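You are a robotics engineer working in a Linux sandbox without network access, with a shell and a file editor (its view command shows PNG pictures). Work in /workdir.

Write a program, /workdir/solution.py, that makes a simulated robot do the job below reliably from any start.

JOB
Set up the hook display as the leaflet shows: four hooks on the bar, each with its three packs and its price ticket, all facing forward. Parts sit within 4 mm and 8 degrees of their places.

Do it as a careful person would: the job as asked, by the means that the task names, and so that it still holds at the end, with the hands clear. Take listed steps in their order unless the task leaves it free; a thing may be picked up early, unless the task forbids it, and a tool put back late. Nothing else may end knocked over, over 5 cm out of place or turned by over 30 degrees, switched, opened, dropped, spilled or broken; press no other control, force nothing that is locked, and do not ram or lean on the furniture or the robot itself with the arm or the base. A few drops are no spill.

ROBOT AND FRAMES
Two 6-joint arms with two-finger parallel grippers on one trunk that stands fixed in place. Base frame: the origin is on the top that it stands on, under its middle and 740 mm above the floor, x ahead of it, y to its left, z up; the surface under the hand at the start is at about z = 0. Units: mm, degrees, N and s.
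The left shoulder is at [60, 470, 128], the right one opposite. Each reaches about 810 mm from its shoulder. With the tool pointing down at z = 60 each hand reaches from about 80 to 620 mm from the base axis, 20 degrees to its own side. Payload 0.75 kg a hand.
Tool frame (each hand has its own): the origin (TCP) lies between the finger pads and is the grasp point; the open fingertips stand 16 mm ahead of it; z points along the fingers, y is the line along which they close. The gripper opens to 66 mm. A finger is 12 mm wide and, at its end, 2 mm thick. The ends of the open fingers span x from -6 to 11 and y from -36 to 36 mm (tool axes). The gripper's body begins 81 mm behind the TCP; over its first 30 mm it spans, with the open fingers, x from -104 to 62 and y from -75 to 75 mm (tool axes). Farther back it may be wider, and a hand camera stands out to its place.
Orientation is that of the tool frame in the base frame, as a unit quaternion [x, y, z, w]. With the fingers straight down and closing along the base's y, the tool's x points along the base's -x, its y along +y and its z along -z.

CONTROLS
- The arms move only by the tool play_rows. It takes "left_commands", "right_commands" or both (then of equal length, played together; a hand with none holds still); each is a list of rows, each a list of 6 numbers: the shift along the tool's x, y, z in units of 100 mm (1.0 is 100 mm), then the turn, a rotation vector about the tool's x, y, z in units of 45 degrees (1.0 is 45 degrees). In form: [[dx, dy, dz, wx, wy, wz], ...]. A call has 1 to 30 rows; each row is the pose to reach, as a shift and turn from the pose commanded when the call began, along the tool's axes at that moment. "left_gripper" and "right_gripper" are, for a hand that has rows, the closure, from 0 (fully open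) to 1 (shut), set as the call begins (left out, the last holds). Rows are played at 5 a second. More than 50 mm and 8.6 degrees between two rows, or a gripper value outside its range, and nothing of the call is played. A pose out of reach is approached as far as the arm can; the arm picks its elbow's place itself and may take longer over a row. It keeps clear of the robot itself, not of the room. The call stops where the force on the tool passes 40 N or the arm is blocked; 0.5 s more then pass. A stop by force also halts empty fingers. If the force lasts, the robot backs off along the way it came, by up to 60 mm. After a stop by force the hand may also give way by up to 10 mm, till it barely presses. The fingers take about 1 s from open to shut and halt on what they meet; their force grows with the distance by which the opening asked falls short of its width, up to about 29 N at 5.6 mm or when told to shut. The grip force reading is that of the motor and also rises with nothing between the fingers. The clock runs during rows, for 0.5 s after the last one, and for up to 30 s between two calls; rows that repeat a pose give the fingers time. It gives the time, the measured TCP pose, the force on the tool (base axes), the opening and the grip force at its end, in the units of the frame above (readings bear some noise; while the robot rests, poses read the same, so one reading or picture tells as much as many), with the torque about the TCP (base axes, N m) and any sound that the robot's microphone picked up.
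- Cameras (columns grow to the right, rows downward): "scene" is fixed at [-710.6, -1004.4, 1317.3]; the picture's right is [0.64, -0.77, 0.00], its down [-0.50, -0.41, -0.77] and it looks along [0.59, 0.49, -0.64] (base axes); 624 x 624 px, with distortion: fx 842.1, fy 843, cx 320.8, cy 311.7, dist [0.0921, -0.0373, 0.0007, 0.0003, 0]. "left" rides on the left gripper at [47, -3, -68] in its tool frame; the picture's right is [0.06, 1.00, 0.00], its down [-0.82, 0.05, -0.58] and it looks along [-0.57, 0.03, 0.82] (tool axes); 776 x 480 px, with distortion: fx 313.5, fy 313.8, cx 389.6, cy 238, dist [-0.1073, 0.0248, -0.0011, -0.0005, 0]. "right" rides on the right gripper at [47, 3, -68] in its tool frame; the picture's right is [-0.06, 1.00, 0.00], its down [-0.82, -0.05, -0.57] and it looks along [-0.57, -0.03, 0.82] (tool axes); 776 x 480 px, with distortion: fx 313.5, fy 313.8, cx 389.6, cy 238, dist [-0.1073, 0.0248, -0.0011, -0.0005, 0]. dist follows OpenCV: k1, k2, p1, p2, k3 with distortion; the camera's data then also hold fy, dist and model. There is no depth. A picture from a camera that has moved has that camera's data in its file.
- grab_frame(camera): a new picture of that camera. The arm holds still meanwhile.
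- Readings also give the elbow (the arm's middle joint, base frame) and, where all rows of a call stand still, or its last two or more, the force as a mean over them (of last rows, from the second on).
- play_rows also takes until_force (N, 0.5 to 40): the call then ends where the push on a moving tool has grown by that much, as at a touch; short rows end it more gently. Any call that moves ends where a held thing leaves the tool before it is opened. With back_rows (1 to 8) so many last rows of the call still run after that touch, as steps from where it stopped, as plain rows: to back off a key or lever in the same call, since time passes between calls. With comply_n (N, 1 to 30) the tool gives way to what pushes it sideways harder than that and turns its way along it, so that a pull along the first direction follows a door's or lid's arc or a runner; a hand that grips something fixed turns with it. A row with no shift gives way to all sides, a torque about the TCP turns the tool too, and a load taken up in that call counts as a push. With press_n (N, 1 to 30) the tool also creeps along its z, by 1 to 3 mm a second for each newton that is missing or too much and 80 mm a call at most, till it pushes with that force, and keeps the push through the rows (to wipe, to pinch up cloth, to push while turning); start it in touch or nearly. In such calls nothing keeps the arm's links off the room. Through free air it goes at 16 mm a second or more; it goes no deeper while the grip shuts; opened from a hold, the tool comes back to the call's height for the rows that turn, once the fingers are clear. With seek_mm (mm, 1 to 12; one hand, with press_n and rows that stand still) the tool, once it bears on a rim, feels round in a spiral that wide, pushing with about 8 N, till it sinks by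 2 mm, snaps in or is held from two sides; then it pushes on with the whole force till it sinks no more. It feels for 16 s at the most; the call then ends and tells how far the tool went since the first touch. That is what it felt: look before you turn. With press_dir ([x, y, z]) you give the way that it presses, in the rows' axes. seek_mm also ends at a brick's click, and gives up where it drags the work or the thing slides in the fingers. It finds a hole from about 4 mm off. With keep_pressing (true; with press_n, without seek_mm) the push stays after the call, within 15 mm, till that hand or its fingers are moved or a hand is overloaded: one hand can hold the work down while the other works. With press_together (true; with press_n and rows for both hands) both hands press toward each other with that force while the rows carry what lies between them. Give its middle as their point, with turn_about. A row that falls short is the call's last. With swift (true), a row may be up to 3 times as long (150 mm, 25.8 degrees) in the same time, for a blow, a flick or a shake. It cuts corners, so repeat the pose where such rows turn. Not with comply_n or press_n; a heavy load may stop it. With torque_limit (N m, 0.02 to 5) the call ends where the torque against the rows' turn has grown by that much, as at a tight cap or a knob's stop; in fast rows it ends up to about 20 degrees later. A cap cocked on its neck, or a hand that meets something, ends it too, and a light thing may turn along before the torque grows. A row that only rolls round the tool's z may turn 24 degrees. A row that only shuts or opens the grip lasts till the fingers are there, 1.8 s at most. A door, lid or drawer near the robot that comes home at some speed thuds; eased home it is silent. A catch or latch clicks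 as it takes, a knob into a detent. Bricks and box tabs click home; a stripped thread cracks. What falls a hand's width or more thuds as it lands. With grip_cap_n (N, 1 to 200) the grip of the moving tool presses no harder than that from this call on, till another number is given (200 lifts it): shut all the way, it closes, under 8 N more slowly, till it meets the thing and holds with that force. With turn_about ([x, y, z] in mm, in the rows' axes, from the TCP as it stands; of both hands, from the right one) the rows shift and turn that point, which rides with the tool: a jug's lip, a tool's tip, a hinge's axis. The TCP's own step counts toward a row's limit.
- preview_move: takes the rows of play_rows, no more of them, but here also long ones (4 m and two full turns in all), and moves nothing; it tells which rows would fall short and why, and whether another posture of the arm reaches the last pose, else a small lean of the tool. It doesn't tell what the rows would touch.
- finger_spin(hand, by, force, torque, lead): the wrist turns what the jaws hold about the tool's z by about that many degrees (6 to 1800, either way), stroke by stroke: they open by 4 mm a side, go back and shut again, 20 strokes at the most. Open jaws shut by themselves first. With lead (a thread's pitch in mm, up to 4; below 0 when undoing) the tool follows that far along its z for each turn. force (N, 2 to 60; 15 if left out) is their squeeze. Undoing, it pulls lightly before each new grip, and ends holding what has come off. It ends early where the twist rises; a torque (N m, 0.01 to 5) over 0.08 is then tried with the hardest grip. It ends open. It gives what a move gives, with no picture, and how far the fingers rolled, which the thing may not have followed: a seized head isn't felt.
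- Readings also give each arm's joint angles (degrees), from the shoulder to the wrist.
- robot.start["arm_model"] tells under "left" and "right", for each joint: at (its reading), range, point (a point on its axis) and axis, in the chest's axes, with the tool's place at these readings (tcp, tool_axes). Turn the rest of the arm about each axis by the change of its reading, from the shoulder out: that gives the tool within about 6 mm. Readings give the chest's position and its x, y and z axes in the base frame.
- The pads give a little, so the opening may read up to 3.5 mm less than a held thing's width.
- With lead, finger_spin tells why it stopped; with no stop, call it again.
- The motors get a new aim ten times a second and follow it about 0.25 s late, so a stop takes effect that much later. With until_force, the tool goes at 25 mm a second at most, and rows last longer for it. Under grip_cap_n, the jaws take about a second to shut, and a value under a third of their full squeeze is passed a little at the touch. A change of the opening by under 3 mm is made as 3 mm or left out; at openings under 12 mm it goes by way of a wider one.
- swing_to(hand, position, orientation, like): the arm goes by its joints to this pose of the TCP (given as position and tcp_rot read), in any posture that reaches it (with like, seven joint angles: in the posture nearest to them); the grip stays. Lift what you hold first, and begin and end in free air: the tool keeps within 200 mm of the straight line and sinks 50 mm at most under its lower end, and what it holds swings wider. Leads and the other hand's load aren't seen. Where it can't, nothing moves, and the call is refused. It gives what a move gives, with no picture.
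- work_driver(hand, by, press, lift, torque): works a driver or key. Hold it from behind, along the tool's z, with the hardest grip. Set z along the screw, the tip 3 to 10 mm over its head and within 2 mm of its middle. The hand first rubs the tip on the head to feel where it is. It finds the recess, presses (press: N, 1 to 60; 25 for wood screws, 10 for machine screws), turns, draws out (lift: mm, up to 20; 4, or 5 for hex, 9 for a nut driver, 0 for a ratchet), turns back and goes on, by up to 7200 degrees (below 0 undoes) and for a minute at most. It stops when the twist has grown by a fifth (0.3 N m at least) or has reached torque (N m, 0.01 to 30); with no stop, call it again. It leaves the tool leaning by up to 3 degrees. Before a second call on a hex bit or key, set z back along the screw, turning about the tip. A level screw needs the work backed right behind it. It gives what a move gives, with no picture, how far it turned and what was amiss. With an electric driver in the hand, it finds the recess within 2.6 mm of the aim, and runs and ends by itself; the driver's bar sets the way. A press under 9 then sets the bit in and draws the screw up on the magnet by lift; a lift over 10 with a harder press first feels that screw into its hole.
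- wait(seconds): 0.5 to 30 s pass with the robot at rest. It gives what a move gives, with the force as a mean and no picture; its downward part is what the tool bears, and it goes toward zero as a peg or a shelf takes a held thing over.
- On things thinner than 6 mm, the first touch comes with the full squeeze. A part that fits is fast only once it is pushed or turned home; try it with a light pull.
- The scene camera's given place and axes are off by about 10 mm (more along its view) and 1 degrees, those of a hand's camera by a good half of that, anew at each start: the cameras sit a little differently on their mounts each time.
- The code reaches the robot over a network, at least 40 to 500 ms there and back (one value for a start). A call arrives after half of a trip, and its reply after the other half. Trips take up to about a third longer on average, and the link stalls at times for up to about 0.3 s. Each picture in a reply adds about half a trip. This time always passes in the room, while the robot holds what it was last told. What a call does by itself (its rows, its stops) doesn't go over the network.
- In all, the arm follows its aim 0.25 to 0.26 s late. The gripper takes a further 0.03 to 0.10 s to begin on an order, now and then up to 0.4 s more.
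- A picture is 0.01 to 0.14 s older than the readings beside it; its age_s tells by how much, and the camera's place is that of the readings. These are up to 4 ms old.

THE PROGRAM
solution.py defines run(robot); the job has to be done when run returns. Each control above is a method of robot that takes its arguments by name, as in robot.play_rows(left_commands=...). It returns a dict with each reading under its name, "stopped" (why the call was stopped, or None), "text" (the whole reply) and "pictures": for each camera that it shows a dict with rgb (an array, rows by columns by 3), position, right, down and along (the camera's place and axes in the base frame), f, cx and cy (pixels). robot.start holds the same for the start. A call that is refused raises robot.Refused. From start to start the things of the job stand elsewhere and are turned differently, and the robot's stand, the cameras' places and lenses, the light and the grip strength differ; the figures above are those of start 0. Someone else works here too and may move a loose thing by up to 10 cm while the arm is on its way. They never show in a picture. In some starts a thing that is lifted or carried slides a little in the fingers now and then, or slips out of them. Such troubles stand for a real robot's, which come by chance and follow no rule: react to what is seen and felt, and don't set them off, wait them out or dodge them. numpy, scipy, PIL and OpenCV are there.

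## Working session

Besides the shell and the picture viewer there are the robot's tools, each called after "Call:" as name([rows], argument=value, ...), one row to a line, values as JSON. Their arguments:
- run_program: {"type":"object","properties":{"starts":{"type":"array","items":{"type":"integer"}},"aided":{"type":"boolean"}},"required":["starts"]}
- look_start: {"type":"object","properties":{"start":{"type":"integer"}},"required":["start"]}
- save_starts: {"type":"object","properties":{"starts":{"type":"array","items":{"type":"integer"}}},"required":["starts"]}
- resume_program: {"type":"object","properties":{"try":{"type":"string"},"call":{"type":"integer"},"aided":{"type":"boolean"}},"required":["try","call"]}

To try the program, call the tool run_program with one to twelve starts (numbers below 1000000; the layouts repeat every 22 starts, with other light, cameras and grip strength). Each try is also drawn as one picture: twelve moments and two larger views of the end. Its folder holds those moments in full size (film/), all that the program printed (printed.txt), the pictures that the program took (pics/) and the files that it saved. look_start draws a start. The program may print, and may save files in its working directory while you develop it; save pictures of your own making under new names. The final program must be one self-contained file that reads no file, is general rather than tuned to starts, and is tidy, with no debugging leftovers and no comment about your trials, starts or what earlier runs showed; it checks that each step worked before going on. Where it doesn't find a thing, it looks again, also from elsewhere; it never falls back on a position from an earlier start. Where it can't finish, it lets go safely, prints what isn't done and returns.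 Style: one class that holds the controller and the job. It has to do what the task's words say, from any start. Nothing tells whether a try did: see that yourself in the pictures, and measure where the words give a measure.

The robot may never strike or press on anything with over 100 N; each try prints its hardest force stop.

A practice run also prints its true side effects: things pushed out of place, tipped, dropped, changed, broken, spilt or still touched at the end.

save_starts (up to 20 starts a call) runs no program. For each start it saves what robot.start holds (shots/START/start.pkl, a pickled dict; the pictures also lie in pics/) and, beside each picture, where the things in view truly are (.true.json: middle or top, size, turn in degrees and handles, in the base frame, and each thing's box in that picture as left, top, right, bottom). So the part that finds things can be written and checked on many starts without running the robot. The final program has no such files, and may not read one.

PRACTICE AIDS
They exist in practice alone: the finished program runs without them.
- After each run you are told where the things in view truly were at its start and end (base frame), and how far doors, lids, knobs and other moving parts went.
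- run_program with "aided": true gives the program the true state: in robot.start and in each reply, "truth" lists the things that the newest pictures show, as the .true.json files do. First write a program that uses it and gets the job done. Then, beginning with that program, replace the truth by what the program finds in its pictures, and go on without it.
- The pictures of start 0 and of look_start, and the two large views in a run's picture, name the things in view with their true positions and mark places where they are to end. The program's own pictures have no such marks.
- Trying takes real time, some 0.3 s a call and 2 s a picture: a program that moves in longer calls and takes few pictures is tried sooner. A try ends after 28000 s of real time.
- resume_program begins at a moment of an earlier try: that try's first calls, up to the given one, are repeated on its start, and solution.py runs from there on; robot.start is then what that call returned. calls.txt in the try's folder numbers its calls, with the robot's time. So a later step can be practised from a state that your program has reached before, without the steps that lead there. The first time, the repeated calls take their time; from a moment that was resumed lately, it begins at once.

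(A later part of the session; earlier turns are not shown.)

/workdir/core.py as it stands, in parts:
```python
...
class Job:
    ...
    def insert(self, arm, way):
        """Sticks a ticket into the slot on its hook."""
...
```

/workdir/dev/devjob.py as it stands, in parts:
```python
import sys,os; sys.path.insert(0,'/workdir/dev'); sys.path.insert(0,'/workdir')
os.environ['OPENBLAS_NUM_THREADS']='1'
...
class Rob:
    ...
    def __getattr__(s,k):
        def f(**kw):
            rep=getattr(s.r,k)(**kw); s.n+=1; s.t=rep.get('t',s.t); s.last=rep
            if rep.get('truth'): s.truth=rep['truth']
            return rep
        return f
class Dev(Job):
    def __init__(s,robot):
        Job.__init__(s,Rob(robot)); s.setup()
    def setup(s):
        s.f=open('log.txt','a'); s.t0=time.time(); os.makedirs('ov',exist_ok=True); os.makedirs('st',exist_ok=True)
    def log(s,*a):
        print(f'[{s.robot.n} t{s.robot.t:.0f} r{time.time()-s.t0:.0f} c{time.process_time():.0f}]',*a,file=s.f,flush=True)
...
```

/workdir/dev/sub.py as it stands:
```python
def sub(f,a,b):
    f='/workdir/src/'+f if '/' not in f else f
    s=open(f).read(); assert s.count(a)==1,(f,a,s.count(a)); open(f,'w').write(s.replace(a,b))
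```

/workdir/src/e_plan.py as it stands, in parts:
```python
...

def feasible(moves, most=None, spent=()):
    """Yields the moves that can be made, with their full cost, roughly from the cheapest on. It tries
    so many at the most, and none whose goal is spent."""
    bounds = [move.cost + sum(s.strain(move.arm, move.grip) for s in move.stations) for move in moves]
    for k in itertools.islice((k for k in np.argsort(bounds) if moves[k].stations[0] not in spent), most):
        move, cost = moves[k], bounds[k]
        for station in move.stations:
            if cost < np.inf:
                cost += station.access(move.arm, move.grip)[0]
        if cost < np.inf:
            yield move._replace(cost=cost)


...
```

```bash
cd /workdir && cat src/d_bench.py
```

```text
# ---------------------------------------------------------------------------------------- bench

class Bench:
    """What the pictures have shown of the table and all that stands on it."""

    def __init__(self, origin, arms, dice):
        self.origin, self.arms, self.dice = origin, arms, dice
        self.stand = Body(STAND, pose(origin))
        self.fixtures, self.leeway = {}, {}
        for name, (shape, offset, leeway) in FIXTURES.items():
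            self.fixtures[name] = Body(shape, pose(origin + offset))
            self.leeway[name] = np.array([leeway, leeway, 0.5, 0.1, 0.1, leeway / 5])
        self.fixed = [self.stand, *self.fixtures.values(), Body(WALL, pose(origin)), Body(MAST, np.eye(4))]
        self.fixed += [Body(SOCKET, pose(arm.shoulder * [1, 1, 0])) for arm in arms]
        self.display = Body(DISPLAY, pose(origin))
        self.middle = X * (origin[0] - 215)  # where both hands reach well
        self.steps = display_slots(origin)
        self.slots = [slot for step in self.steps for slot in step]
        self.parts = []
        self.corners = TABLE + origin[:2]
        cells = np.mgrid[tuple(slice(low + 20, high, 25) for low, high in self.corners.T)].reshape(2, -1).T
        cells = np.c_[cells, np.full(len(cells), 20)]
        for body in self.fixed:
            cells = cells[body.shape.distance(apply(inverse(body.pose), cells)) > 3]
        self.cells, self.unseen = cells, np.ones(len(cells))

    @staticmethod
    def find_stand(view, wrist):
        """The stand's origin, or None. Its lean in the picture is put down to a turn of the wrist."""
        found = []
        for x, y in itertools.product(range(350, 501, 50), range(-160, 161, 40)):
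            stand = Body(STAND, pose((x, y, 0))).loosen([18, 18, 14, 3, 3, 3])
            share = hunt(view, stand, [stand], tries=1)
            found.append((share * min(view.support(stand)[1] / 350, 1), stand.pose))
            if found[-1][0] > 0.8:
                break
        share, at = max(found, key=lambda entry: entry[0])
        return (wrist + (at[:3, 3] - wrist) @ at[:3, :3]) * [1, 1, 0] if share > 0.55 else None

    def missing(self):
        """The kinds of which too few parts are known for sure."""
        return [kind for kind, count in COUNTS.items() if sum(p.kind is kind and p.trusted for p in self.parts) < count]

    def loose(self):
        return [part for part in self.parts if not part.placed]

    def things(self, *without):
        """All bodies but the arms, what they hold, and those named."""
        without += tuple(arm.load for arm in self.arms)
        return [body for body in self.fixed + self.parts if body not in without]

    def lasting(self, part):
        """The bodies, other than a part, that cannot be cleared away."""
        return [body for body in self.things(part) if body in self.fixed or body.slot or body.kind.name == 'ticket']

    def on_table(self, points):
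        return ((points[..., :2] > self.corners[0] + 5) & (points[..., :2] < self.corners[1] - 5)).all(-1)

    def forget(self, part):
        self.parts.remove(part)
        if part.slot:
            part.slot.part = None
        distance = np.linalg.norm((self.cells - part.middle)[:, :2], axis=1)
        self.unseen = np.maximum(self.unseen, np.exp(-(distance / (150 if part.trusted else 50)) ** 2))

    def study(self, view, arm):
        """Learns from a picture where the camera and the things are."""
        bodies = self.things()
        for other in self.arms:
            bodies += other.bodies()[-2:] if other is arm else other.bodies()
        self.locate(view, arm, bodies)
        if view.located:
            self.locate_fixtures(view, bodies)
        for part in sorted(self.parts, key=lambda p: np.linalg.norm(p.middle - view.eye)):
            if part in bodies and not self.review(view, part, bodies):
                self.forget(part)
                bodies.remove(part)
        if self.missing():
            puzzling = self.discover(view, bodies)
            self.unseen *= 1 - self.coverage(view, self.cells, bodies) * np.where(
                view.read(puzzling, view.project(self.cells)[0]), 0.5, 0.97)
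        missing = self.missing()
        self.parts = [part for part in self.parts if part.trusted or part.kind in missing]
        if not missing:
            self.unseen[:] = 0.02

    def find_in_hand(self, view, arm):
        """Measures how the load sits between the fingers. Returns how well the picture bears that out."""
        own = copy.copy(view)
        own.pose = arm.mount
        grip, best = arm.grip, 0.0
        part = Part(arm.load.kind, None)
        part.pivot, part.front = apply(grip.tool, FINGERTIP - 6 * Z), arm.load.front
        spreads = ([2, 0.7, 2, 1.5, 3, 1.5], [4, 1, 6, 4, 10, 4], [7, 2, 10, 10, 25, 10])
        for spread, share in itertools.product(spreads, (0, 1, 0.5) if grip.hold else (0,)):
            part.pose = inverse(between(grip.tool, grip.other, share))
            hunt(own, part.loosen(spread), [part])
            share, match = self.judge(own, part, [])
            if share > 0.1 and match > best + 0.08:
                best, found = match, part.pose
            if best > 0.7:
                break
        if best > 0.45:
            part.pose = found
            self.read_print(own, part, [])
            grip.tool, arm.load.front = inverse(part.pose), part.front
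        return best

    def locate(self, view, arm, bodies):
        """Finds the camera's true pose from the stand, if enough of that is in sight."""
        marks = [self.stand] + [self.fixtures[name] for name in ('rail', 'rack') if self.leeway[name][:2].max() < 2]
        if sum(view.support(mark, bodies)[1] for mark in marks) < 70:
            return
        slopes = arm.error_slopes(arm.read)
        spread = np.hypot(1.5 * np.sqrt(np.diag(slopes @ arm.errors.doubt @ slopes.T)), [1.5] * 3 + [0.3] * 3)
        view.pivot = inverse(arm.mount)[:3, 3]
        view.loosen(spread)
        support = hunt(view, view, marks, bodies, tries=2)
        stray = np.linalg.norm(difference(view.pose, view.anchor, view.pivot) / spread)
        view.located = support > 0.55 and stray < 5
        if view.located:
            arm.calibrate(view.pose @ inverse(arm.mount), view.doubt)
        else:
            view.pose = view.anchor
        view.spread = None

    def locate_fixtures(self, view, bodies):
        """Narrows down where the rail, the ticket rack and the leaflet stand."""
        for name, body in self.fixtures.items():
            leeway, before = self.leeway[name], body.pose
            if leeway[:2].max() > 1.5 and view.support(body, bodies)[1] > 90:
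                if hunt(view, body.loosen(leeway), [body], bodies) > 0.7:
                    blur = np.sqrt(np.diag(view.doubt))[:3].max() * np.array([1, 1, 0, 0, 0, 0.2])
                    self.leeway[name] = np.minimum(leeway, 3 * np.sqrt(np.diag(body.doubt)) + blur + 0.3)
                else:
                    body.pose = before
                body.spread = None

    @staticmethod
    def coverage(view, points, bodies):
        """How well a view shows each point: 1 near and in plain sight, 0 hidden."""
        pixels, depth = view.project(points)
        seen = (depth > 40) & (abs(pixels - view.centre) < view.centre * [0.85, 0.88]).all(1)
        worth = np.clip((700 - np.linalg.norm(points - view.eye, axis=1)) / 250, 0, 1) * seen
        seen = worth > 0
        worth[seen] *= ~view.hidden(points[seen], bodies)
        return worth

    @staticmethod
    def judge(view, part, bodies):
        """The share of a part that is in sight, and how well (0 to 1) the picture bears it out."""
        kind = part.kind
        facing, seen, pixels = view.sees(part, kind.skin, kind.normals, bodies)
        if seen.sum() < 8:
            return 0.0, 0.0
        support, count = view.support(part, bodies)
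        if kind.colour:
            paint = view.read(view.paint[kind.colour], pixels)
            painted = max(paint[which].sum() / (which.sum() + 0.5) for which in (seen, seen & ~kind.printed))
            support = min(support + 0.1, painted + (0.05 if kind.name == 'pack' else 0.45), (support + painted) / 2 + 0.05)
        return seen.sum() / facing.sum() * min(count / 25, 1), support

    def review(self, view, part, bodies):
        """Follows a known part in a new picture. False if it is not there any more."""
        distance = np.linalg.norm(part.middle - view.eye)
        if distance > 650 or view.project(part.middle)[1] < 0:
            return True
        share, _ = self.judge(view, part, bodies)
        if share < 0.3:
            return True
        before, results = part.pose, []
        rests = self.rests_near(part) if part.slot is None else []
        spreads = ([4, 4, 1.2, 1, 1, 3], [7, 7, 2, 2, 2, 7]) if rests else ([3] * 3 + [4] * 3, [4] * 3 + [6] * 3)
        for widely, anchor in itertools.product((False, True), rests or [before]):
            part.pose = anchor
            if not widely:
                fit([view], [part.loosen(spreads[0])], bodies, (min(3 + 900 / distance, 9), 4, 2, 2))
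            elif max(results)[0] < 0.7 and share > 0.45 and distance < 500:
                hunt(view, part.loosen(spreads[1]), [part], bodies)
            else:
                break
            share, match = self.judge(view, part, bodies)
            results.append((match - 0.05 * widely, len(results), share, match, part.pose))
        share, match, part.pose = max(results)[2:]
        part.spread = None
        range_ = distance / max(share, 0.1)
        if match > 0.55 and range_ < 1.3 * part.nearest + 60:
            part.nearest = range_
        else:
            part.pose = before
        if match > 0.55:
            self.read_print(view, part, bodies)
            part.seen = view.number
            part.doubt_left *= 1 - 0.85 * np.clip((match - 0.5) * 4, 0, 1) * np.clip((750 - range_) / 350, 0, 1)
        if part.trusted:
            return match > 0.4 or share < 0.75 or distance > 450
        return match > 0.6 or share < 0.6 or range_ > 1.2 * part.nearest

    def sockets(self):
        return [self.fixtures['rack'].pose @ pose(place) for place in RACK_SOCKETS]

    def rests_near(self, part):
        """The poses near that of a part in which it would rest on the table or in the rack."""
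        found = [at for socket in self.sockets() for at in (socket, socket @ HALF_TURN)
                 if part.kind.name == 'ticket' and np.linalg.norm(difference(at, part.pose)) < 14]
        for rest, twin in itertools.product(part.kind.rests, (np.eye(4), HALF_TURN)[:2 if part.kind.colour else 1]):
            rest = rest @ twin
            if angle(rest[2, :3], part.pose[2, :3]) < 13 and abs(rest[2, 3] - part.pose[2, 3]) < 10:
                spin = part.pose[:3, :3] @ rest[:3, :3].T
                at = pose(rotation=turn(Z * bearing(spin[:2, 0] + spin[1::-1, 1] * [1, -1]))) @ rest
                at = shifted(at, (part.middle - apply(at, part.shape.middle)) * [1, 1, 0])
                if not any(np.allclose(at, other) for other in found):
                    found.append(at)
        return found

    @staticmethod
    def read_print(view, part, bodies):
        """Tells a part's coloured front from its pale back, and turns its pose round if need be."""
        kind = part.kind
        if kind.colour is None:
            return
        face = kind.skin[kind.printed]
        inner = kind.printed & ((kind.skin > face.min(0) + 5) & (kind.skin < face.max(0) - 5))[:, 1:].all(1)
        _, seen, pixels = view.sees(part, kind.skin[inner], kind.normals[inner], bodies)
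        if seen.sum() > 15:
            painted = view.read(view.paint[kind.colour], pixels[seen]).mean() / (0.3 if kind.name == 'pack' else 0.12)
            area = cv2.contourArea(cv2.convexHull(pixels[seen].astype(np.float32)))
            part.front -= kind.normals[inner][seen][0, 0] * np.clip(painted - 1, -1, 1) * min(area / 600, 2)
        if part.front < 0:
            part.pose, part.front = part.pose @ HALF_TURN, -part.front

    def discover(self, view, bodies):
        """Looks for the missing parts. Returns a mask of what stays unexplained."""
        grid = np.stack(np.meshgrid(*map(np.arange, view.size)), -1)[::4, ::4]
        riders = view.silhouette([(shape, view.pose @ at) for shape, at in view.riders], 5)
        puzzling = np.zeros(view.valid.shape, bool)

        def over_table(level):
            points = view.on_level(grid, level)
            near = self.on_table(points) & (np.linalg.norm(points - view.eye, axis=-1) < 680)
            return cv2.resize(near.astype(np.uint8), tuple(view.size)) > 0

        def covered(which, grow):
            return view.silhouette([(b.shape, b.pose) for b in which], grow)

        self.try_seats(view, bodies)
        for colour in COLOURS:
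            kinds = [kind for kind in self.missing() if kind.colour == colour]
            if kinds:
                twins = [b for b in bodies if isinstance(b, Part) and b.kind.colour == colour]
                mask = (view.paint[colour] & over_table(40) & ~riders & ~covered(twins, 5)
                        & ~covered([self.fixtures['leaflet']], 3))
                puzzling |= self.explain(view, mask, kinds, bodies)
        if HOOKS in self.missing():
            paint = cv2.dilate(np.any(list(view.paint.values()), 0).astype(np.uint8), np.ones((9, 9))) > 0
            mask = ((view.gradients(view.smooth)[2] > 0.45) & view.valid & over_table(0) & ~riders & ~paint
                    & ~covered(bodies, 6))
            puzzling |= self.explain(view, mask, [HOOKS], bodies)
        return cv2.dilate(puzzling.astype(np.uint8), np.ones((15, 15))) > 0

    def admit(self, view, part, bodies):
        share, _ = self.judge(view, part, bodies)
        part.nearest, part.seen = np.linalg.norm(part.middle - view.eye) / share, view.number
        self.read_print(view, part, bodies)
        self.parts.append(part)
        bodies.append(part)

    def try_seats(self, view, bodies):
        """Looks for missing parts in the sockets of the rack and in the empty slots."""
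        tickets = list(TICKETS.values())
        seats = [(at, tickets, None) for at in self.sockets()]
        seats += [(slot.way()[-1], tickets if slot.kind in tickets else [slot.kind], slot) for slot in self.slots
                  if slot.part is None and (slot.hook is None or slot.hook.filled)]
        for at, kinds, slot in seats:
            for kind in (kind for kind in kinds if kind in self.missing()):
                part = Part(kind, at)
                if np.linalg.norm(part.middle - view.eye) > 520 or self.judge(view, part, bodies)[0] < 0.6 or \
                        any(np.linalg.norm(part.middle - other.middle) < 15 for other in self.parts):
                    break
                fit([view], [part.loosen([2.5, 2.5, 1, 1, 2, 1.5])], bodies, (6, 4, 2, 2))
                part.spread = None
                if self.judge(view, part, bodies)[1] > 0.68:
                    part.slot, part.front = slot, 1.5
                    if slot:
                        slot.part = part
                    self.admit(view, part, bodies)

    def explain(self, view, mask, kinds, bodies):
        """Adds the parts that account for the blobs of a mask. Returns the blobs that are left."""
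        count, labels = cv2.connectedComponents(cv2.dilate(mask.astype(np.uint8), np.ones((7, 7))))
        sizes = np.bincount(labels[mask], minlength=count)
        left = np.zeros_like(mask)
        for label in np.argsort(-sizes)[:6]:
            for _ in range(3):
                blob = mask & (labels == label)
                pixels = np.argwhere(blob)[:, ::-1]
                if len(pixels) < 50:
                    break
                scale = (view.on_level(pixels.mean(0), 30) - view.eye) @ view.pose[:3, 2] / view.f
                if len(pixels) * scale ** 2 < 170 if kinds[0].colour else np.ptp(pixels, axis=0).max() * scale < 25:
                    break
                part = self.identify(view, mask, pixels, kinds, bodies)
                if part is None:
                    left |= blob
                    break
                self.admit(view, part, bodies)
                mask = mask & ~view.silhouette([(part.shape, part.pose)], 5)
        return left

    def identify(self, view, mask, pixels, kinds, bodies):
        """The part that best accounts for some pixels of a mask, or None. It is first taken to be
        upright, then to rest in another way, and at last to lean on something."""
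        paint = cv2.GaussianBlur(mask.astype(np.float32), (0, 0), 2)
        near = np.linalg.norm(view.on_level(pixels.mean(0), 30) - view.eye) < 430
        tumbled = Rotation.random(400, rng=self.dice).as_matrix()
        room, found = Room(self.things()), []
        for stage, count in enumerate((3000, 6000, 12000)[:2 + near]):
            for kind in kinds:
                rests = kind.rests[(kind.rests[:, 2, 2] > 0.9) == (stage == 0)]
                if stage == 2:
                    rests = np.array([grounded(kind.shape, rotation) for rotation in tumbled])
                if not len(rests):
                    continue
                for at in view.guesses(kind, pixels, rests, paint if kind.colour else None, self.dice, count)[:3 + stage]:
                    part = Part(kind, at).loosen([6, 6, 2, 2, 3, 10] if stage < 2 else [10] * 6)
                    fit([view], [part], bodies, (5, 3, 2, 2))
                    part.spread = None
                    share, match = self.judge(view, part, bodies)
                    outline = view.silhouette([(part.shape, part.pose)], 3)
                    accounted = (mask & outline).sum() / min(len(pixels), outline.sum() * (0.4 if kind.colour else 0.3) + 1)
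                    gaps = [distance for distance, body in room.gaps([(part.shape, part.pose)], 6) if body]
                    if (share > (0.55, 0.75, 0.8)[stage] and match > (0.64, 0.68, 0.72)[stage] and accounted > 0.5
                            and self.on_table(part.middle) and min(gaps, default=0) > -7 and (gaps or stage < 2)
                            and all(np.linalg.norm(part.pose[:3, 3] - other.pose[:3, 3]) > 20 for other in self.parts)):
                        found.append((match + 0.3 * (mask & outline).sum() / len(pixels) - 0.04 * stage, match, part))
            if found and max(match for _, match, _ in found) > 0.8:
                break
        return max(found, key=lambda entry: entry[0])[2] if found else None
```

```bash
cd /workdir && cat src/c_vision.py; cat dev/par.sh dev/sub.py dev/build.sh dev/why.py dev/see.py
```

```text
# ------------------------------------------------------------------------------------- pictures

class View:
    """A picture without distortion, turned upright, and the pose of the camera that took it."""

    maps = {}
    numbers = itertools.count()

    def __init__(self, picture):
        height, width = picture['rgb'].shape[:2]
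        self.size = np.array([int(width * 1.16), int(height * 1.1)])
        self.f = picture['f']
        self.centre = (self.size - 1) / 2
        key = (picture['f'], picture['cx'], picture['cy'])
        if key not in View.maps:
            lens = np.array([[self.f, 0, picture['cx']], [0, picture.get('fy', self.f), picture['cy']], [0, 0, 1]])
            plain = np.array([[-self.f, 0, self.centre[0]], [0, -self.f, self.centre[1]], [0, 0, 1]])
            u, v = cv2.initUndistortRectifyMap(lens, np.array(picture.get('dist', np.zeros(5)), float),
                                               None, plain, tuple(self.size), cv2.CV_32FC1)
            View.maps[key] = u, v, (u > 2) & (u < width - 3) & (v > 2) & (v < height - 3)
        u, v, self.valid = View.maps[key]
        self.rgb = cv2.remap(np.ascontiguousarray(picture['rgb']), u, v, cv2.INTER_CUBIC,
                             borderMode=cv2.BORDER_REPLICATE)
        self.smooth = cv2.GaussianBlur(self.rgb.astype(np.float32), (0, 0), 0.8)
        self.pose = camera_pose(picture)
        self.pivot = np.zeros(3)
        self.anchor, self.spread = self.pose, None
        self.riders = []  # (shape, pose in the camera's frame) of what moves with the camera
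        self.number, self.located = next(View.numbers), False
        self._ridges = {}
        hue, saturation, value = cv2.split(cv2.cvtColor(self.smooth / 255, cv2.COLOR_RGB2HSV))
        vivid = self.valid & (saturation * value > 0.075)
        self.paint = {colour: vivid & (abs(wrap(hue - middle)) < span) & (saturation > least)
                      for colour, (middle, span, least) in HUES.items()}

    loosen = Body.loosen

    def gradients(self, image):
        """Twice the direction of the edge at each pixel, as cosine and sine, and its strength."""
        gx, gy = (cv2.Sobel(image, -1, *d, scale=0.125) for d in ((1, 0), (0, 1)))
        total = np.ones((1, 3), np.float32)
        c, s = cv2.transform(gx * gx - gy * gy, total), cv2.transform(2 * gx * gy, total)
        energy = cv2.magnitude(c, s) + 1e-6
        floor = (2.0 + 0.022 * cv2.transform(image, total / 3)) ** 2
        return c / energy, s / energy, energy / (energy + floor)

    def ridges(self, shrink):
        """For eight directions, a shrunk map of how near an edge of that direction is."""
        if shrink not in self._ridges:
            base = 2 if shrink > 2 else 1
            image = self.smooth if base == 1 else cv2.resize(self.smooth, None, fx=0.5, fy=0.5,
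                                                             interpolation=cv2.INTER_AREA)
            c, s, strength = self.gradients(image)
            width = shrink // base
            maps = []
            for a in np.arange(8) * np.pi / 4:
                agree = np.maximum(c * math.cos(a) + s * math.sin(a) - 0.6, 0) * 2.5
                spread = cv2.dilate(strength * agree, np.ones((width | 1,) * 2, np.uint8))
                small = cv2.resize(spread, tuple(self.size // shrink), interpolation=cv2.INTER_AREA)
                small = cv2.GaussianBlur(small, (0, 0), 0.7)
                small -= 0.7 * cv2.blur(small, (11, 11))
                maps.append(cv2.copyMakeBorder(small, 1, 1, 1, 1, cv2.BORDER_CONSTANT))
            self._ridges[shrink] = np.array(maps)
        return self._ridges[shrink]

    def ridge_score(self, pixels, normals, shrink):
        """How well pixels with these normals lie on edges."""
        maps = self.ridges(shrink)
        high, wide = maps.shape[1:]
        direction = np.rint(np.arctan2(normals[..., 1], normals[..., 0]) * (8 / np.pi)).astype(np.int32) % 8
        u = np.clip((pixels[..., 0] + 0.5) / shrink + 1, 0, wide - 1).astype(np.int32)
        v = np.clip((pixels[..., 1] + 0.5) / shrink + 1, 0, high - 1).astype(np.int32)
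        return maps.ravel()[(direction * high + v) * wide + u]

    @property
    def eye(self):
        return self.pose[:3, 3]

    def project(self, points):
        """Pixels and depths of points."""
        local = (points - self.eye) @ self.pose[:3, :3]
        depth = local[..., 2]
        return local[..., :2] / np.maximum(depth, 1)[..., None] * self.f + self.centre, depth

    def rays(self, pixels):
        flat = (np.asarray(pixels, float) - self.centre) / self.f
        return np.concatenate([flat, np.ones(flat.shape[:-1] + (1,))], -1) @ self.pose[:3, :3].T

    def on_level(self, pixels, z):
        rays = self.rays(pixels)
        return self.eye + rays * ((z - self.eye[2]) / np.minimum(rays[..., 2:], -1e-3))

    def read(self, image, pixels, outside=0):
        """The values of an image at the nearest pixels."""
        at = np.rint(np.clip(pixels, -1, self.size)).astype(int)
        inside = ((at >= 0) & (at < self.size)).all(-1)
        at = np.clip(at, 0, self.size - 1)
        return np.where(inside, image[at[..., 1], at[..., 0]], outside)

    def hidden(self, points, bodies, own=None):
        """Which points lie behind the bodies or behind what rides with the camera."""
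        hidden = np.zeros(len(points), bool)
        rays = points - self.eye
        length = np.linalg.norm(rays, axis=1)
        rays = rays / length[:, None]
        placed = [(b.shape, b.pose, -0.15 if b is own else 0.4) for b in bodies]
        placed += [(shape, self.pose @ at, 0.8) for shape, at in self.riders]
        for shape, at, margin in placed:
            to = apply(at, shape.middle) - self.eye
            ahead = np.clip(rays @ to, 0, length)
            near = ~hidden & (to @ to - 2 * ahead * (rays @ to) + ahead ** 2 < (shape.radius + 1) ** 2)
            if near.any():
                back = inverse(at)
                hidden[near] = shape.hides(apply(back, self.eye), apply(back, points[near]), margin)
        return hidden

    def edges(self, body, others=(), gap=3.0):
        """Indices of a body's edge samples in sight, about a gap of pixels apart, and which of
        them lie on its outline."""
        shape = body.shape
        eye = apply(inverse(body.pose), self.eye)
        index = np.flatnonzero(shape.real)
        to_eye = eye - shape.points[index]
        facing = np.einsum('nkj,nj->nk', shape.sides[index], to_eye) > 0
        outline = facing[:, 0] != facing[:, 1]
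        keep = np.where(shape.rounded[index], outline, facing.any(1))
        index, outline = index[keep], outline[keep]
        points = apply(body.pose, shape.points[index])
        pixels, depth = self.project(points)
        ahead = self.project(points + shape.along[index] @ body.pose[:3, :3].T * shape.spacing)[0]
        keep = ((depth > 15) & (self.read(self.valid, pixels) > 0)
                & (shape.rank[index] * gap < np.linalg.norm(ahead - pixels, axis=1)))
        index, outline, points = index[keep], outline[keep], points[keep]
        keep = ~self.hidden(points, [body] + [b for b in others if b is not body], body)
        return index[keep], outline[keep]

    def trace(self, body, index):
        """Points, pixels and outward picture normals of edge samples."""
        shape, rotation = body.shape, body.pose[:3, :3]
        points = apply(body.pose, shape.points[index])
        across = np.cross(points - self.eye, shape.along[index] @ rotation.T)
        across *= np.where((across * (shape.sides[index].sum(1) @ rotation.T)).sum(1) < 0, -1, 1)[:, None]
        return points, self.project(points)[0], unit(across @ self.pose[:3, :2])

    def rim(self, body, others=(), gap=3.0):
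        """The same for the samples in sight on a body's outline."""
        index, outline = self.edges(body, others, gap)
        return self.trace(body, index[outline])

    def search(self, pixels, normals, reach):
        """Offset along each normal to the likeliest edge within reach, and that edge's strength."""
        half = int(np.ceil(reach)) + 2
        steps = np.arange(-half, half + 1)
        line = pixels[:, None] + normals[:, None] * steps[:, None]
        along = np.c_[normals[:, 1], -normals[:, 0]][:, None] * 1.3
        strips = [cv2.remap(self.smooth, (line + k * along).astype(np.float32), None, cv2.INTER_LINEAR,
                            borderMode=cv2.BORDER_REPLICATE) for k in (-1, 0, 1)]
        mean = sum(strips) / 3
        across = np.linalg.norm(mean[:, 2:] - mean[:, :-2], axis=2) / 2
        askew = np.linalg.norm(strips[2] - strips[0], axis=2)[:, 1:-1] / 2.6
        slope = np.maximum(across - askew, 0) / (2.0 + 0.022 * mean[:, 1:-1].mean(2))
        peak = (across[:, 1:-1] >= across[:, :-2]) & (across[:, 1:-1] > across[:, 2:])
        strength = slope[:, 1:-1] ** 2 / (1 + slope[:, 1:-1] ** 2) * peak
        best = (strength * (1 + 0.1 * np.log1p(slope[:, 1:-1]))
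                * np.exp(-(steps[2:-2] / reach) ** 2)).argmax(1)
        rows = np.arange(len(pixels))
        before, top, after = (across[rows, best + k] for k in range(3))
        fine = np.clip((before - after) / np.minimum(2 * (before - 2 * top + after), -1e-6), -0.5, 0.5)
        return steps[2:-2][best] + fine, strength[rows, best]

    def support(self, body, others=(), within=1.5):
        """The share of a body's outline that lies on edges, and how many samples are in sight."""
        _, pixels, normals = self.rim(body, others)
        if not len(pixels):
            return 0.0, 0
        offset, strength = self.search(pixels, normals, 2.0)
        return float(np.mean((abs(offset) < within) * np.minimum(strength / 0.5, 1))), len(pixels)

    def sees(self, body, points, normals, others):
        """Which points on a body's surface face the camera, which are in sight, and their pixels."""
        eye = apply(inverse(body.pose), self.eye)
        facing = (unit(eye - points) * normals).sum(1) > 0.15
        facing[facing] = ~body.shape.hides(eye, points[facing], -0.15)
        points = apply(body.pose, points)
        pixels, depth = self.project(points)
        seen = facing & (depth > 15) & (self.read(self.valid, pixels) > 0)
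        seen[seen] = ~self.hidden(points[seen], [b for b in others if b is not body])
        return facing, seen, pixels

    def rate(self, kind, poses, shrink, paint):
        """How well the edges, and a blurred mask of its colour, show a part at each of many poses."""
        shape, index = kind.shape, kind.sample
        local = (inverse(self.pose) @ poses)[:, :3].astype(np.float32)
        eyes = -np.einsum('nji,nj->ni', local[:, :, :3], local[:, :, 3])

        def facing(points, normals):
            return eyes @ normals.T.astype(np.float32) > (points * normals).sum(1)

        def placed(vectors, weight, n, m):
            return (local @ np.c_[vectors, np.full(len(vectors), weight)].T.astype(np.float32))[n, :, m]

        one, other = (facing(shape.points[index], shape.sides[index, k]) for k in (0, 1))
        n, m = np.nonzero(np.where(shape.rounded[index], one != other, one | other))
        points, along = placed(shape.points[index], 1, n, m), placed(shape.along[index], 0, n, m)
        flat = points[:, :2] / np.maximum(points[:, 2:], 1)
        normals = (along[:, :2] - flat * along[:, 2:])[:, ::-1] * np.float32([1, -1])
        found = self.ridge_score(flat * self.f + self.centre, normals, shrink)
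        score = np.bincount(n, found * np.minimum(np.hypot(*normals.T), 1), len(poses)) / len(n) * len(poses)
        if paint is not None:
            plain = np.flatnonzero(~kind.printed)[::4]
            n, m = np.nonzero(facing(kind.skin[plain], kind.normals[plain]))
            points = placed(kind.skin[plain], 1, n, m)
            found = self.read(paint, points[:, :2] / np.maximum(points[:, 2:], 1) * self.f + self.centre)
            score += 0.5 * np.bincount(n, found, len(poses)) / (np.bincount(n, None, len(poses)) + 2)
        return score

    def guesses(self, kind, pixels, rests, paint, dice, count=4000):
        """The few poses, best first, in which a part that rests in one of these ways on the table
        and covers some of these pixels matches the picture best."""
        def spun(poses, degrees):
            out = poses.copy()
            out[:, :3, :3] = Rotation.from_rotvec(degrees, degrees=True).as_matrix() @ poses[:, :3, :3]
            out[:, :3, 3] += (poses[:, :3, :3] - out[:, :3, :3]) @ kind.shape.middle
            return out

        poses = spun(rests[dice.integers(len(rests), size=count)], np.outer(dice.uniform(0, 360, count), Z))
        marks = kind.skin[~kind.printed] if kind.colour else kind.shape.points[kind.shape.real]
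        marks = np.einsum('nij,nj->ni', poses[:, :3, :3], dice.choice(marks, count)) + poses[:, :3, 3]
        poses[:, :3, 3] += self.on_level(dice.choice(pixels, count), marks[:, 2:]) - marks
        scale = np.median((poses[:, :3, 3] - self.eye) @ self.pose[:3, 2]) / self.f
        tumbling = len(rests) > 10
        ends = np.c_[[kind.shape.low, kind.shape.high], [1, 1]]
        for shrink, blur in ((8, 7), (8, 4), (4, 3), (4, 2), (2, 0)):
            order = np.argsort(-self.rate(kind, poses, shrink, paint))[:300]
            spots = (poses[order] @ ends.T).reshape(len(order), -1)
            leaders = []
            for k in range(len(order)):
                if (np.linalg.norm(spots[leaders] - spots[k], axis=1) > (blur or 5) * 1.5 * scale).all():
                    leaders.append(k)
                    if len(leaders) == 24:
                        break
            poses = poses[order[leaders]]
            if blur:
                step = 0.6 * blur * scale
                jitter = dice.normal(size=(len(poses) * 40, 6)) * [1, 1, 0.3, 0.2, 0.2, 1.5]
                if tumbling:
                    jitter = dice.normal(size=jitter.shape) * [1, 1, 1, 3, 3, 1.5]
                tried = spun(np.repeat(poses, 40, 0), jitter[:, 3:] * step)
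                tried[:, :3, 3] += jitter[:, :3] * step
                poses = np.vstack([poses, tried])
        return poses

    def silhouette(self, placed, grow=0):
        """Mask of the pixels that the given (shape, pose) pairs cover."""
        mask = np.zeros(self.size[::-1], np.uint8)
        for shape, at in placed:
            local = inverse(self.pose) @ at
            for solid in shape.solids:
                corners = apply(local, solid.corners)
                front = corners[:, 2] > 8
                if not front.any():
                    continue
                if not front.all():
                    a, b = corners[front][:, None], corners[~front][None]
                    cut = a + (b - a) * ((a[..., 2:] - 8) / (a[..., 2:] - b[..., 2:]))
                    corners = np.vstack([corners[front], cut.reshape(-1, 3)])
                pixels = corners[:, :2] / corners[:, 2:] * self.f + self.centre
                cv2.fillConvexPoly(mask, cv2.convexHull((pixels * 8).astype(np.int32)), 1, shift=3)
        if grow:
            kernel = cv2.getStructuringElement(cv2.MORPH_ELLIPSE, (2 * abs(grow) + 1,) * 2)
            mask = cv2.dilate(mask, kernel) if grow > 0 else cv2.erode(mask, kernel)
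        return mask > 0


def fit(views, bodies, others=(), reaches=(8, 5, 3, 2, 2), gap=3.0):
    """Moves the loosened views and bodies till the bodies' edges lie on those in the pictures."""
    loose = [item for item in (*views, *bodies) if item.spread is not None]
    slot = {id(item): slice(6 * k, 6 * k + 6) for k, item in enumerate(loose)}
    everything = list(bodies) + [b for b in others if b not in bodies]
    normal_matrix = np.zeros((6 * len(loose),) * 2)
    for reach in reaches:
        matches = []
        for view, body in itertools.product(views, bodies):
            if view.spread is None and body.spread is None:
                continue
            index, outline = view.edges(body, everything, gap)
            if len(index) > 3:
                _, pixels, normals = view.trace(body, index)
                offset, strength = view.search(pixels, normals, reach)
                matches.append((view, body, body.shape.points[index], normals,
                                (pixels * normals).sum(1) + offset, strength * np.where(outline, 1, 0.7)))
        for scale in (0.6 * reach, 0.4 * reach, 0.3 * reach):
            normal_matrix = np.zeros((6 * len(loose),) * 2)
            pull = np.zeros(6 * len(loose))
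            for item in loose:
                k = slot[id(item)]
                normal_matrix[k, k] = np.diag(item.spread ** -2.0)
                pull[k] = difference(item.anchor, item.pose, item.pivot) / item.spread ** 2
            for view, body, local, normals, found, strength in matches:
                points = apply(body.pose, local)
                pixels, depth = view.project(points)
                miss = found - (pixels * normals).sum(1)
                weight = strength / (1 + (miss / scale) ** 2) ** 2 / (0.6 * reach) ** 2
                lean = -((pixels - view.centre) * normals).sum(1) / view.f
                slope = np.c_[normals, lean] @ view.pose[:3, :3].T * (view.f / np.maximum(depth, 10))[:, None]
                rows = [(slot[id(item)], sign * np.c_[slope, np.radians(
                            np.cross(points - apply(item.pose, item.pivot), slope))])
                        for item, sign in ((view, -1), (body, 1)) if item.spread is not None]
                for k, a in rows:
                    pull[k] += a.T @ (weight * miss)
                    for j, b in rows:
                        normal_matrix[k, j] += a.T @ (weight[:, None] * b)
            step = np.linalg.solve(normal_matrix, pull)
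            for item in loose:
                item.pose = nudged(item.pose, step[slot[id(item)]], apply(item.pose, item.pivot))
    doubt = np.linalg.inv(normal_matrix)
    for item in loose:
        item.doubt = doubt[slot[id(item)], slot[id(item)]]


def hunt(view, item, bodies, others=(), tries=3):
    """Searches the spread of a loosened item (the view or one body) for the pose that the picture
    supports best, and leaves the item there. Returns that support."""
    everything = list(bodies) + [b for b in others if b not in bodies]
    dice = np.random.default_rng(0)
    traces = [view.trace(b, view.edges(b, everything, 4.0)[0]) for b in bodies]
    points, pixels, normals = (np.vstack([t[k] for t in traces]) for k in range(3))
    if len(points) < 10:
        return 0.0
    keep = dice.permutation(len(points))[:260]
    points, pixels, normals = points[keep], pixels[keep], normals[keep]
    start, pivot = item.pose, apply(item.pose, item.pivot)
    sign = -0.1 if item is view else 0.1
    motion = np.array([(view.project(apply(nudged(np.eye(4), sign * e, pivot), points))[0] - pixels) * 10
                       for e in np.eye(6)])
    effect = np.einsum('kni,ni->kn', motion, normals)
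    effect = effect @ effect.T / len(points)
    offset = difference(start, item.anchor, item.pivot)
    steps = np.vstack([np.zeros(6), dice.normal(size=(2500, 6)) * item.spread - offset])
    for shrink, blur in ((8, 7), (8, 4), (4, 3), (4, 2), (2, 1.2), (2, 0)):
        moved = pixels.astype(np.float32) + (steps @ motion.reshape(6, -1)).astype(np.float32).reshape(
            len(steps), -1, 2)
        score = view.ridge_score(moved, normals, shrink).mean(1)
        score -= 0.003 * (((steps + offset) / item.spread) ** 2).sum(1)
        leaders = []
        for k in np.argsort(-score)[:400]:
            gaps = steps[k] - np.array(leaders).reshape(-1, 6)
            if (np.einsum('ni,ij,nj->n', gaps, effect, gaps) > (blur or 3) ** 2).all():
                leaders.append(steps[k])
                if len(leaders) == 20:
                    break
        steps = np.array(leaders)
        if blur:
            scatter = np.linalg.inv(np.diag(3 / item.spread ** 2) + 4 * effect / blur ** 2)
            jitter = dice.multivariate_normal(np.zeros(6), scatter, (len(steps), 70))
            steps = np.vstack([steps, (steps[:, None] + jitter).reshape(-1, 6)])
    held = [(x, x.spread) for x in (view, *bodies) if x is not item]
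    for x, _ in held:
        x.spread = None
    results = []
    for step in steps[:tries]:
        item.pose = nudged(start, step, pivot)
        fit([view], bodies, others, (5, 3, 2, 2))
        found = np.array([view.support(b, everything) for b in bodies])
        total = found[:, 0] @ found[:, 1]
        stray = ((difference(item.pose, item.anchor, item.pivot) / item.spread) ** 2).sum()
        share = total / max(found[:, 1].sum(), 1)
        results.append((total / (found[:, 1].sum() + 20) - 0.003 * stray, share, item.pose, item.doubt))
    for x, spread in held:
        x.spread = spread
    _, share, item.pose, item.doubt = max(results, key=lambda r: r[0])
    return share
#!/bin/bash
# par.sh script args... : runs script once per arg, two at a time
s=$1; shift; printf '%s\n' "$@" | xargs -P2 -I{} sh -c "python $s {} > /workdir/tmp/par_\$(echo {} | tr ' /' '__').txt 2>&1"; for a in "$@"; do cat "/workdir/tmp/par_$(echo $a | tr ' /' '__').txt"; done
def sub(f,a,b):
    f='/workdir/src/'+f if '/' not in f else f
    s=open(f).read(); assert s.count(a)==1,(f,a,s.count(a)); open(f,'w').write(s.replace(a,b))
#!/bin/bash
cd /workdir; cat src/*.py > core.py
from devjob import *
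from plot import plot
import collections
def why(st,arm,grip):
    if st.strain(arm,grip)==np.inf: return 'far'
    tool=st.way[-1]@grip.tool
    for nm,tools,w,room in (('held',[at@grip.tool for at in st.way[::-1]],grip.width,st.rooms[0]),('open',[tool,shifted(tool,-tool[:3,2]*48)],grip.opening,st.rooms[1])):
        for k,t in enumerate(stepped(tools,17)):
            j=arm.reach(t,2)
            if j is None:
                j=arm.joints(arm.reading_for(t)); return f'{nm}-lim{np.argmin(np.minimum(j-arm.limits[:,0],arm.limits[:,1]-j))}'
            for i,l in enumerate(arm.links(t,w)):
                for d,b in room.gaps([l],2):
                    return f"{nm}{min(k,1)}-{['fing','fing','hand','wrist','cuff','fore','upper'][i]}-{'table' if b is None else IDS.get(id(b.shape),'?')}"
    return 'ok'
ims=[]
for L in sys.argv[1:]:
    s=Dev.load(f'tmp/dry_last{L}.pkl'); B=s.bench; ims.append(plot(B,L)); slots=s.due()
    print('==',L,B.origin,[x.name for x in slots])
    for p in B.loose():
        if any(x.kind is p.kind for x in slots):
            st=s.source(p); print(' ',p.kind,p.middle,round(bearing(p.pose[:3,0])),'moves',p.moves,'way',[(w[:3,3]-p.pose[:3,3]).round().tolist() for w in st.way[:1]])
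            for arm in s.arms: print('    ',arm.name,collections.Counter(why(st,arm,g) for g in p.kind.grips).most_common(7))
            for x in slots[:1]:
                st=s.target(x,p)
                for arm in s.arms: print('   ->',arm.name,collections.Counter(why(st,arm,g) for g in p.kind.grips if g.cost<FIRM).most_common(7))
cv2.imwrite('tmp/m.png',grid(ims,2))
# see.py run x y z [n]: crops of the nearest looks at a point
from devjob import *
from replay import *
run=sys.argv[1]; p=np.array(sys.argv[2:5],float); n=int(sys.argv[5]) if len(sys.argv)>5 else 6
lo,hi=(map(int,sys.argv[6:8]) if len(sys.argv)>7 else (0,9999))
out=[]
for f in looks(run):
    if not lo<=int(f[-8:-4])<=hi: continue
    name,pic,st,tr=getlook(f); s=Dev.load(st)
    if s.bench is None: continue
    arm=s.arms[name=='right']; s.robot=Fake(); s.robot.pic=pic; v=Job.photograph(s,arm); v.pose=arm.tool@arm.mount
    if Bench.coverage(v,p[None],[])[0]>0:
        d=np.linalg.norm(p-v.eye); c=v.project(p)[0]; w=int(110*v.f/d)
        im=cv2.getRectSubPix(np.clip(255*(v.rgb[:,:,::-1]/255.)**(1/1.5),0,255).astype(np.uint8),(2*w,int(1.5*w)),tuple(map(float,c)))
        im=cv2.resize(im,(520,390),interpolation=cv2.INTER_CUBIC); cv2.putText(im,f[-8:-4],(5,20),0,.7,(0,255,255),2); out.append((d,im))
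cv2.imwrite('tmp/m.jpg',grid([i for d,i in sorted(out,key=lambda o:o[0])[:n]],3))
```

```bash
cd /workdir && cat > tmp/e1.py <<'E'
import sys; sys.path.insert(0,'dev')
from sub import sub
sub('e_plan.py',"(k for k in np.argsort(bounds) if moves[k].stations[0] not in spent)","(k for k in np.argsort(bounds) if spent.isdisjoint(moves[k].stations))")
sub('e_plan.py',"def feasible(moves, most=None, spent=()):","def feasible(moves, most=None, spent=frozenset()):")
E
python tmp/e1.py && dev/build.sh && cat > solution.py <<'E'
import sys; sys.path.insert(0,'/workdir/dev')
from devjob import *
def run(robot):
    j=Dev(robot)
    try: j.run()
    except Exception:
        j.log(traceback.format_exc()); print('crash')
E
cp solution.py dev/stub.py
python - <<'E'
import sys; sys.path.insert(0,'/workdir/dev')
from sub import sub
sub('/workdir/dev/devjob.py',"""            if rep.get('truth'): s.truth=rep['truth']
""","""            if rep.get('truth'): s.truth=rep['truth']
            if s.n==3: open('keys.txt','w').write(repr({k:v for k,v in rep.items() if k not in ('pictures','truth')}))
            extra=[l for l in rep.get('text','').split('\\n') if any(w in l.lower() for w in ('sound','thud','click','heard','short','stop','fell'))]
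            if extra or rep.get('stopped'): open('log.txt','a').write(f'[{s.n} t{s.t:.0f}] REPLY {rep.get("stopped")} {extra}\\n')
""")
E
cat runs/015_start0/calls.txt | head -5; ls runs/015_start0
```

```text
1 3.6 s play_rows
2 6.7 s play_rows
3 7.1 s grab_frame
4 10.6 s play_rows
5 13.3 s play_rows
calls.txt
film.png
log.txt
ov
printed.txt
solution.py
st
```

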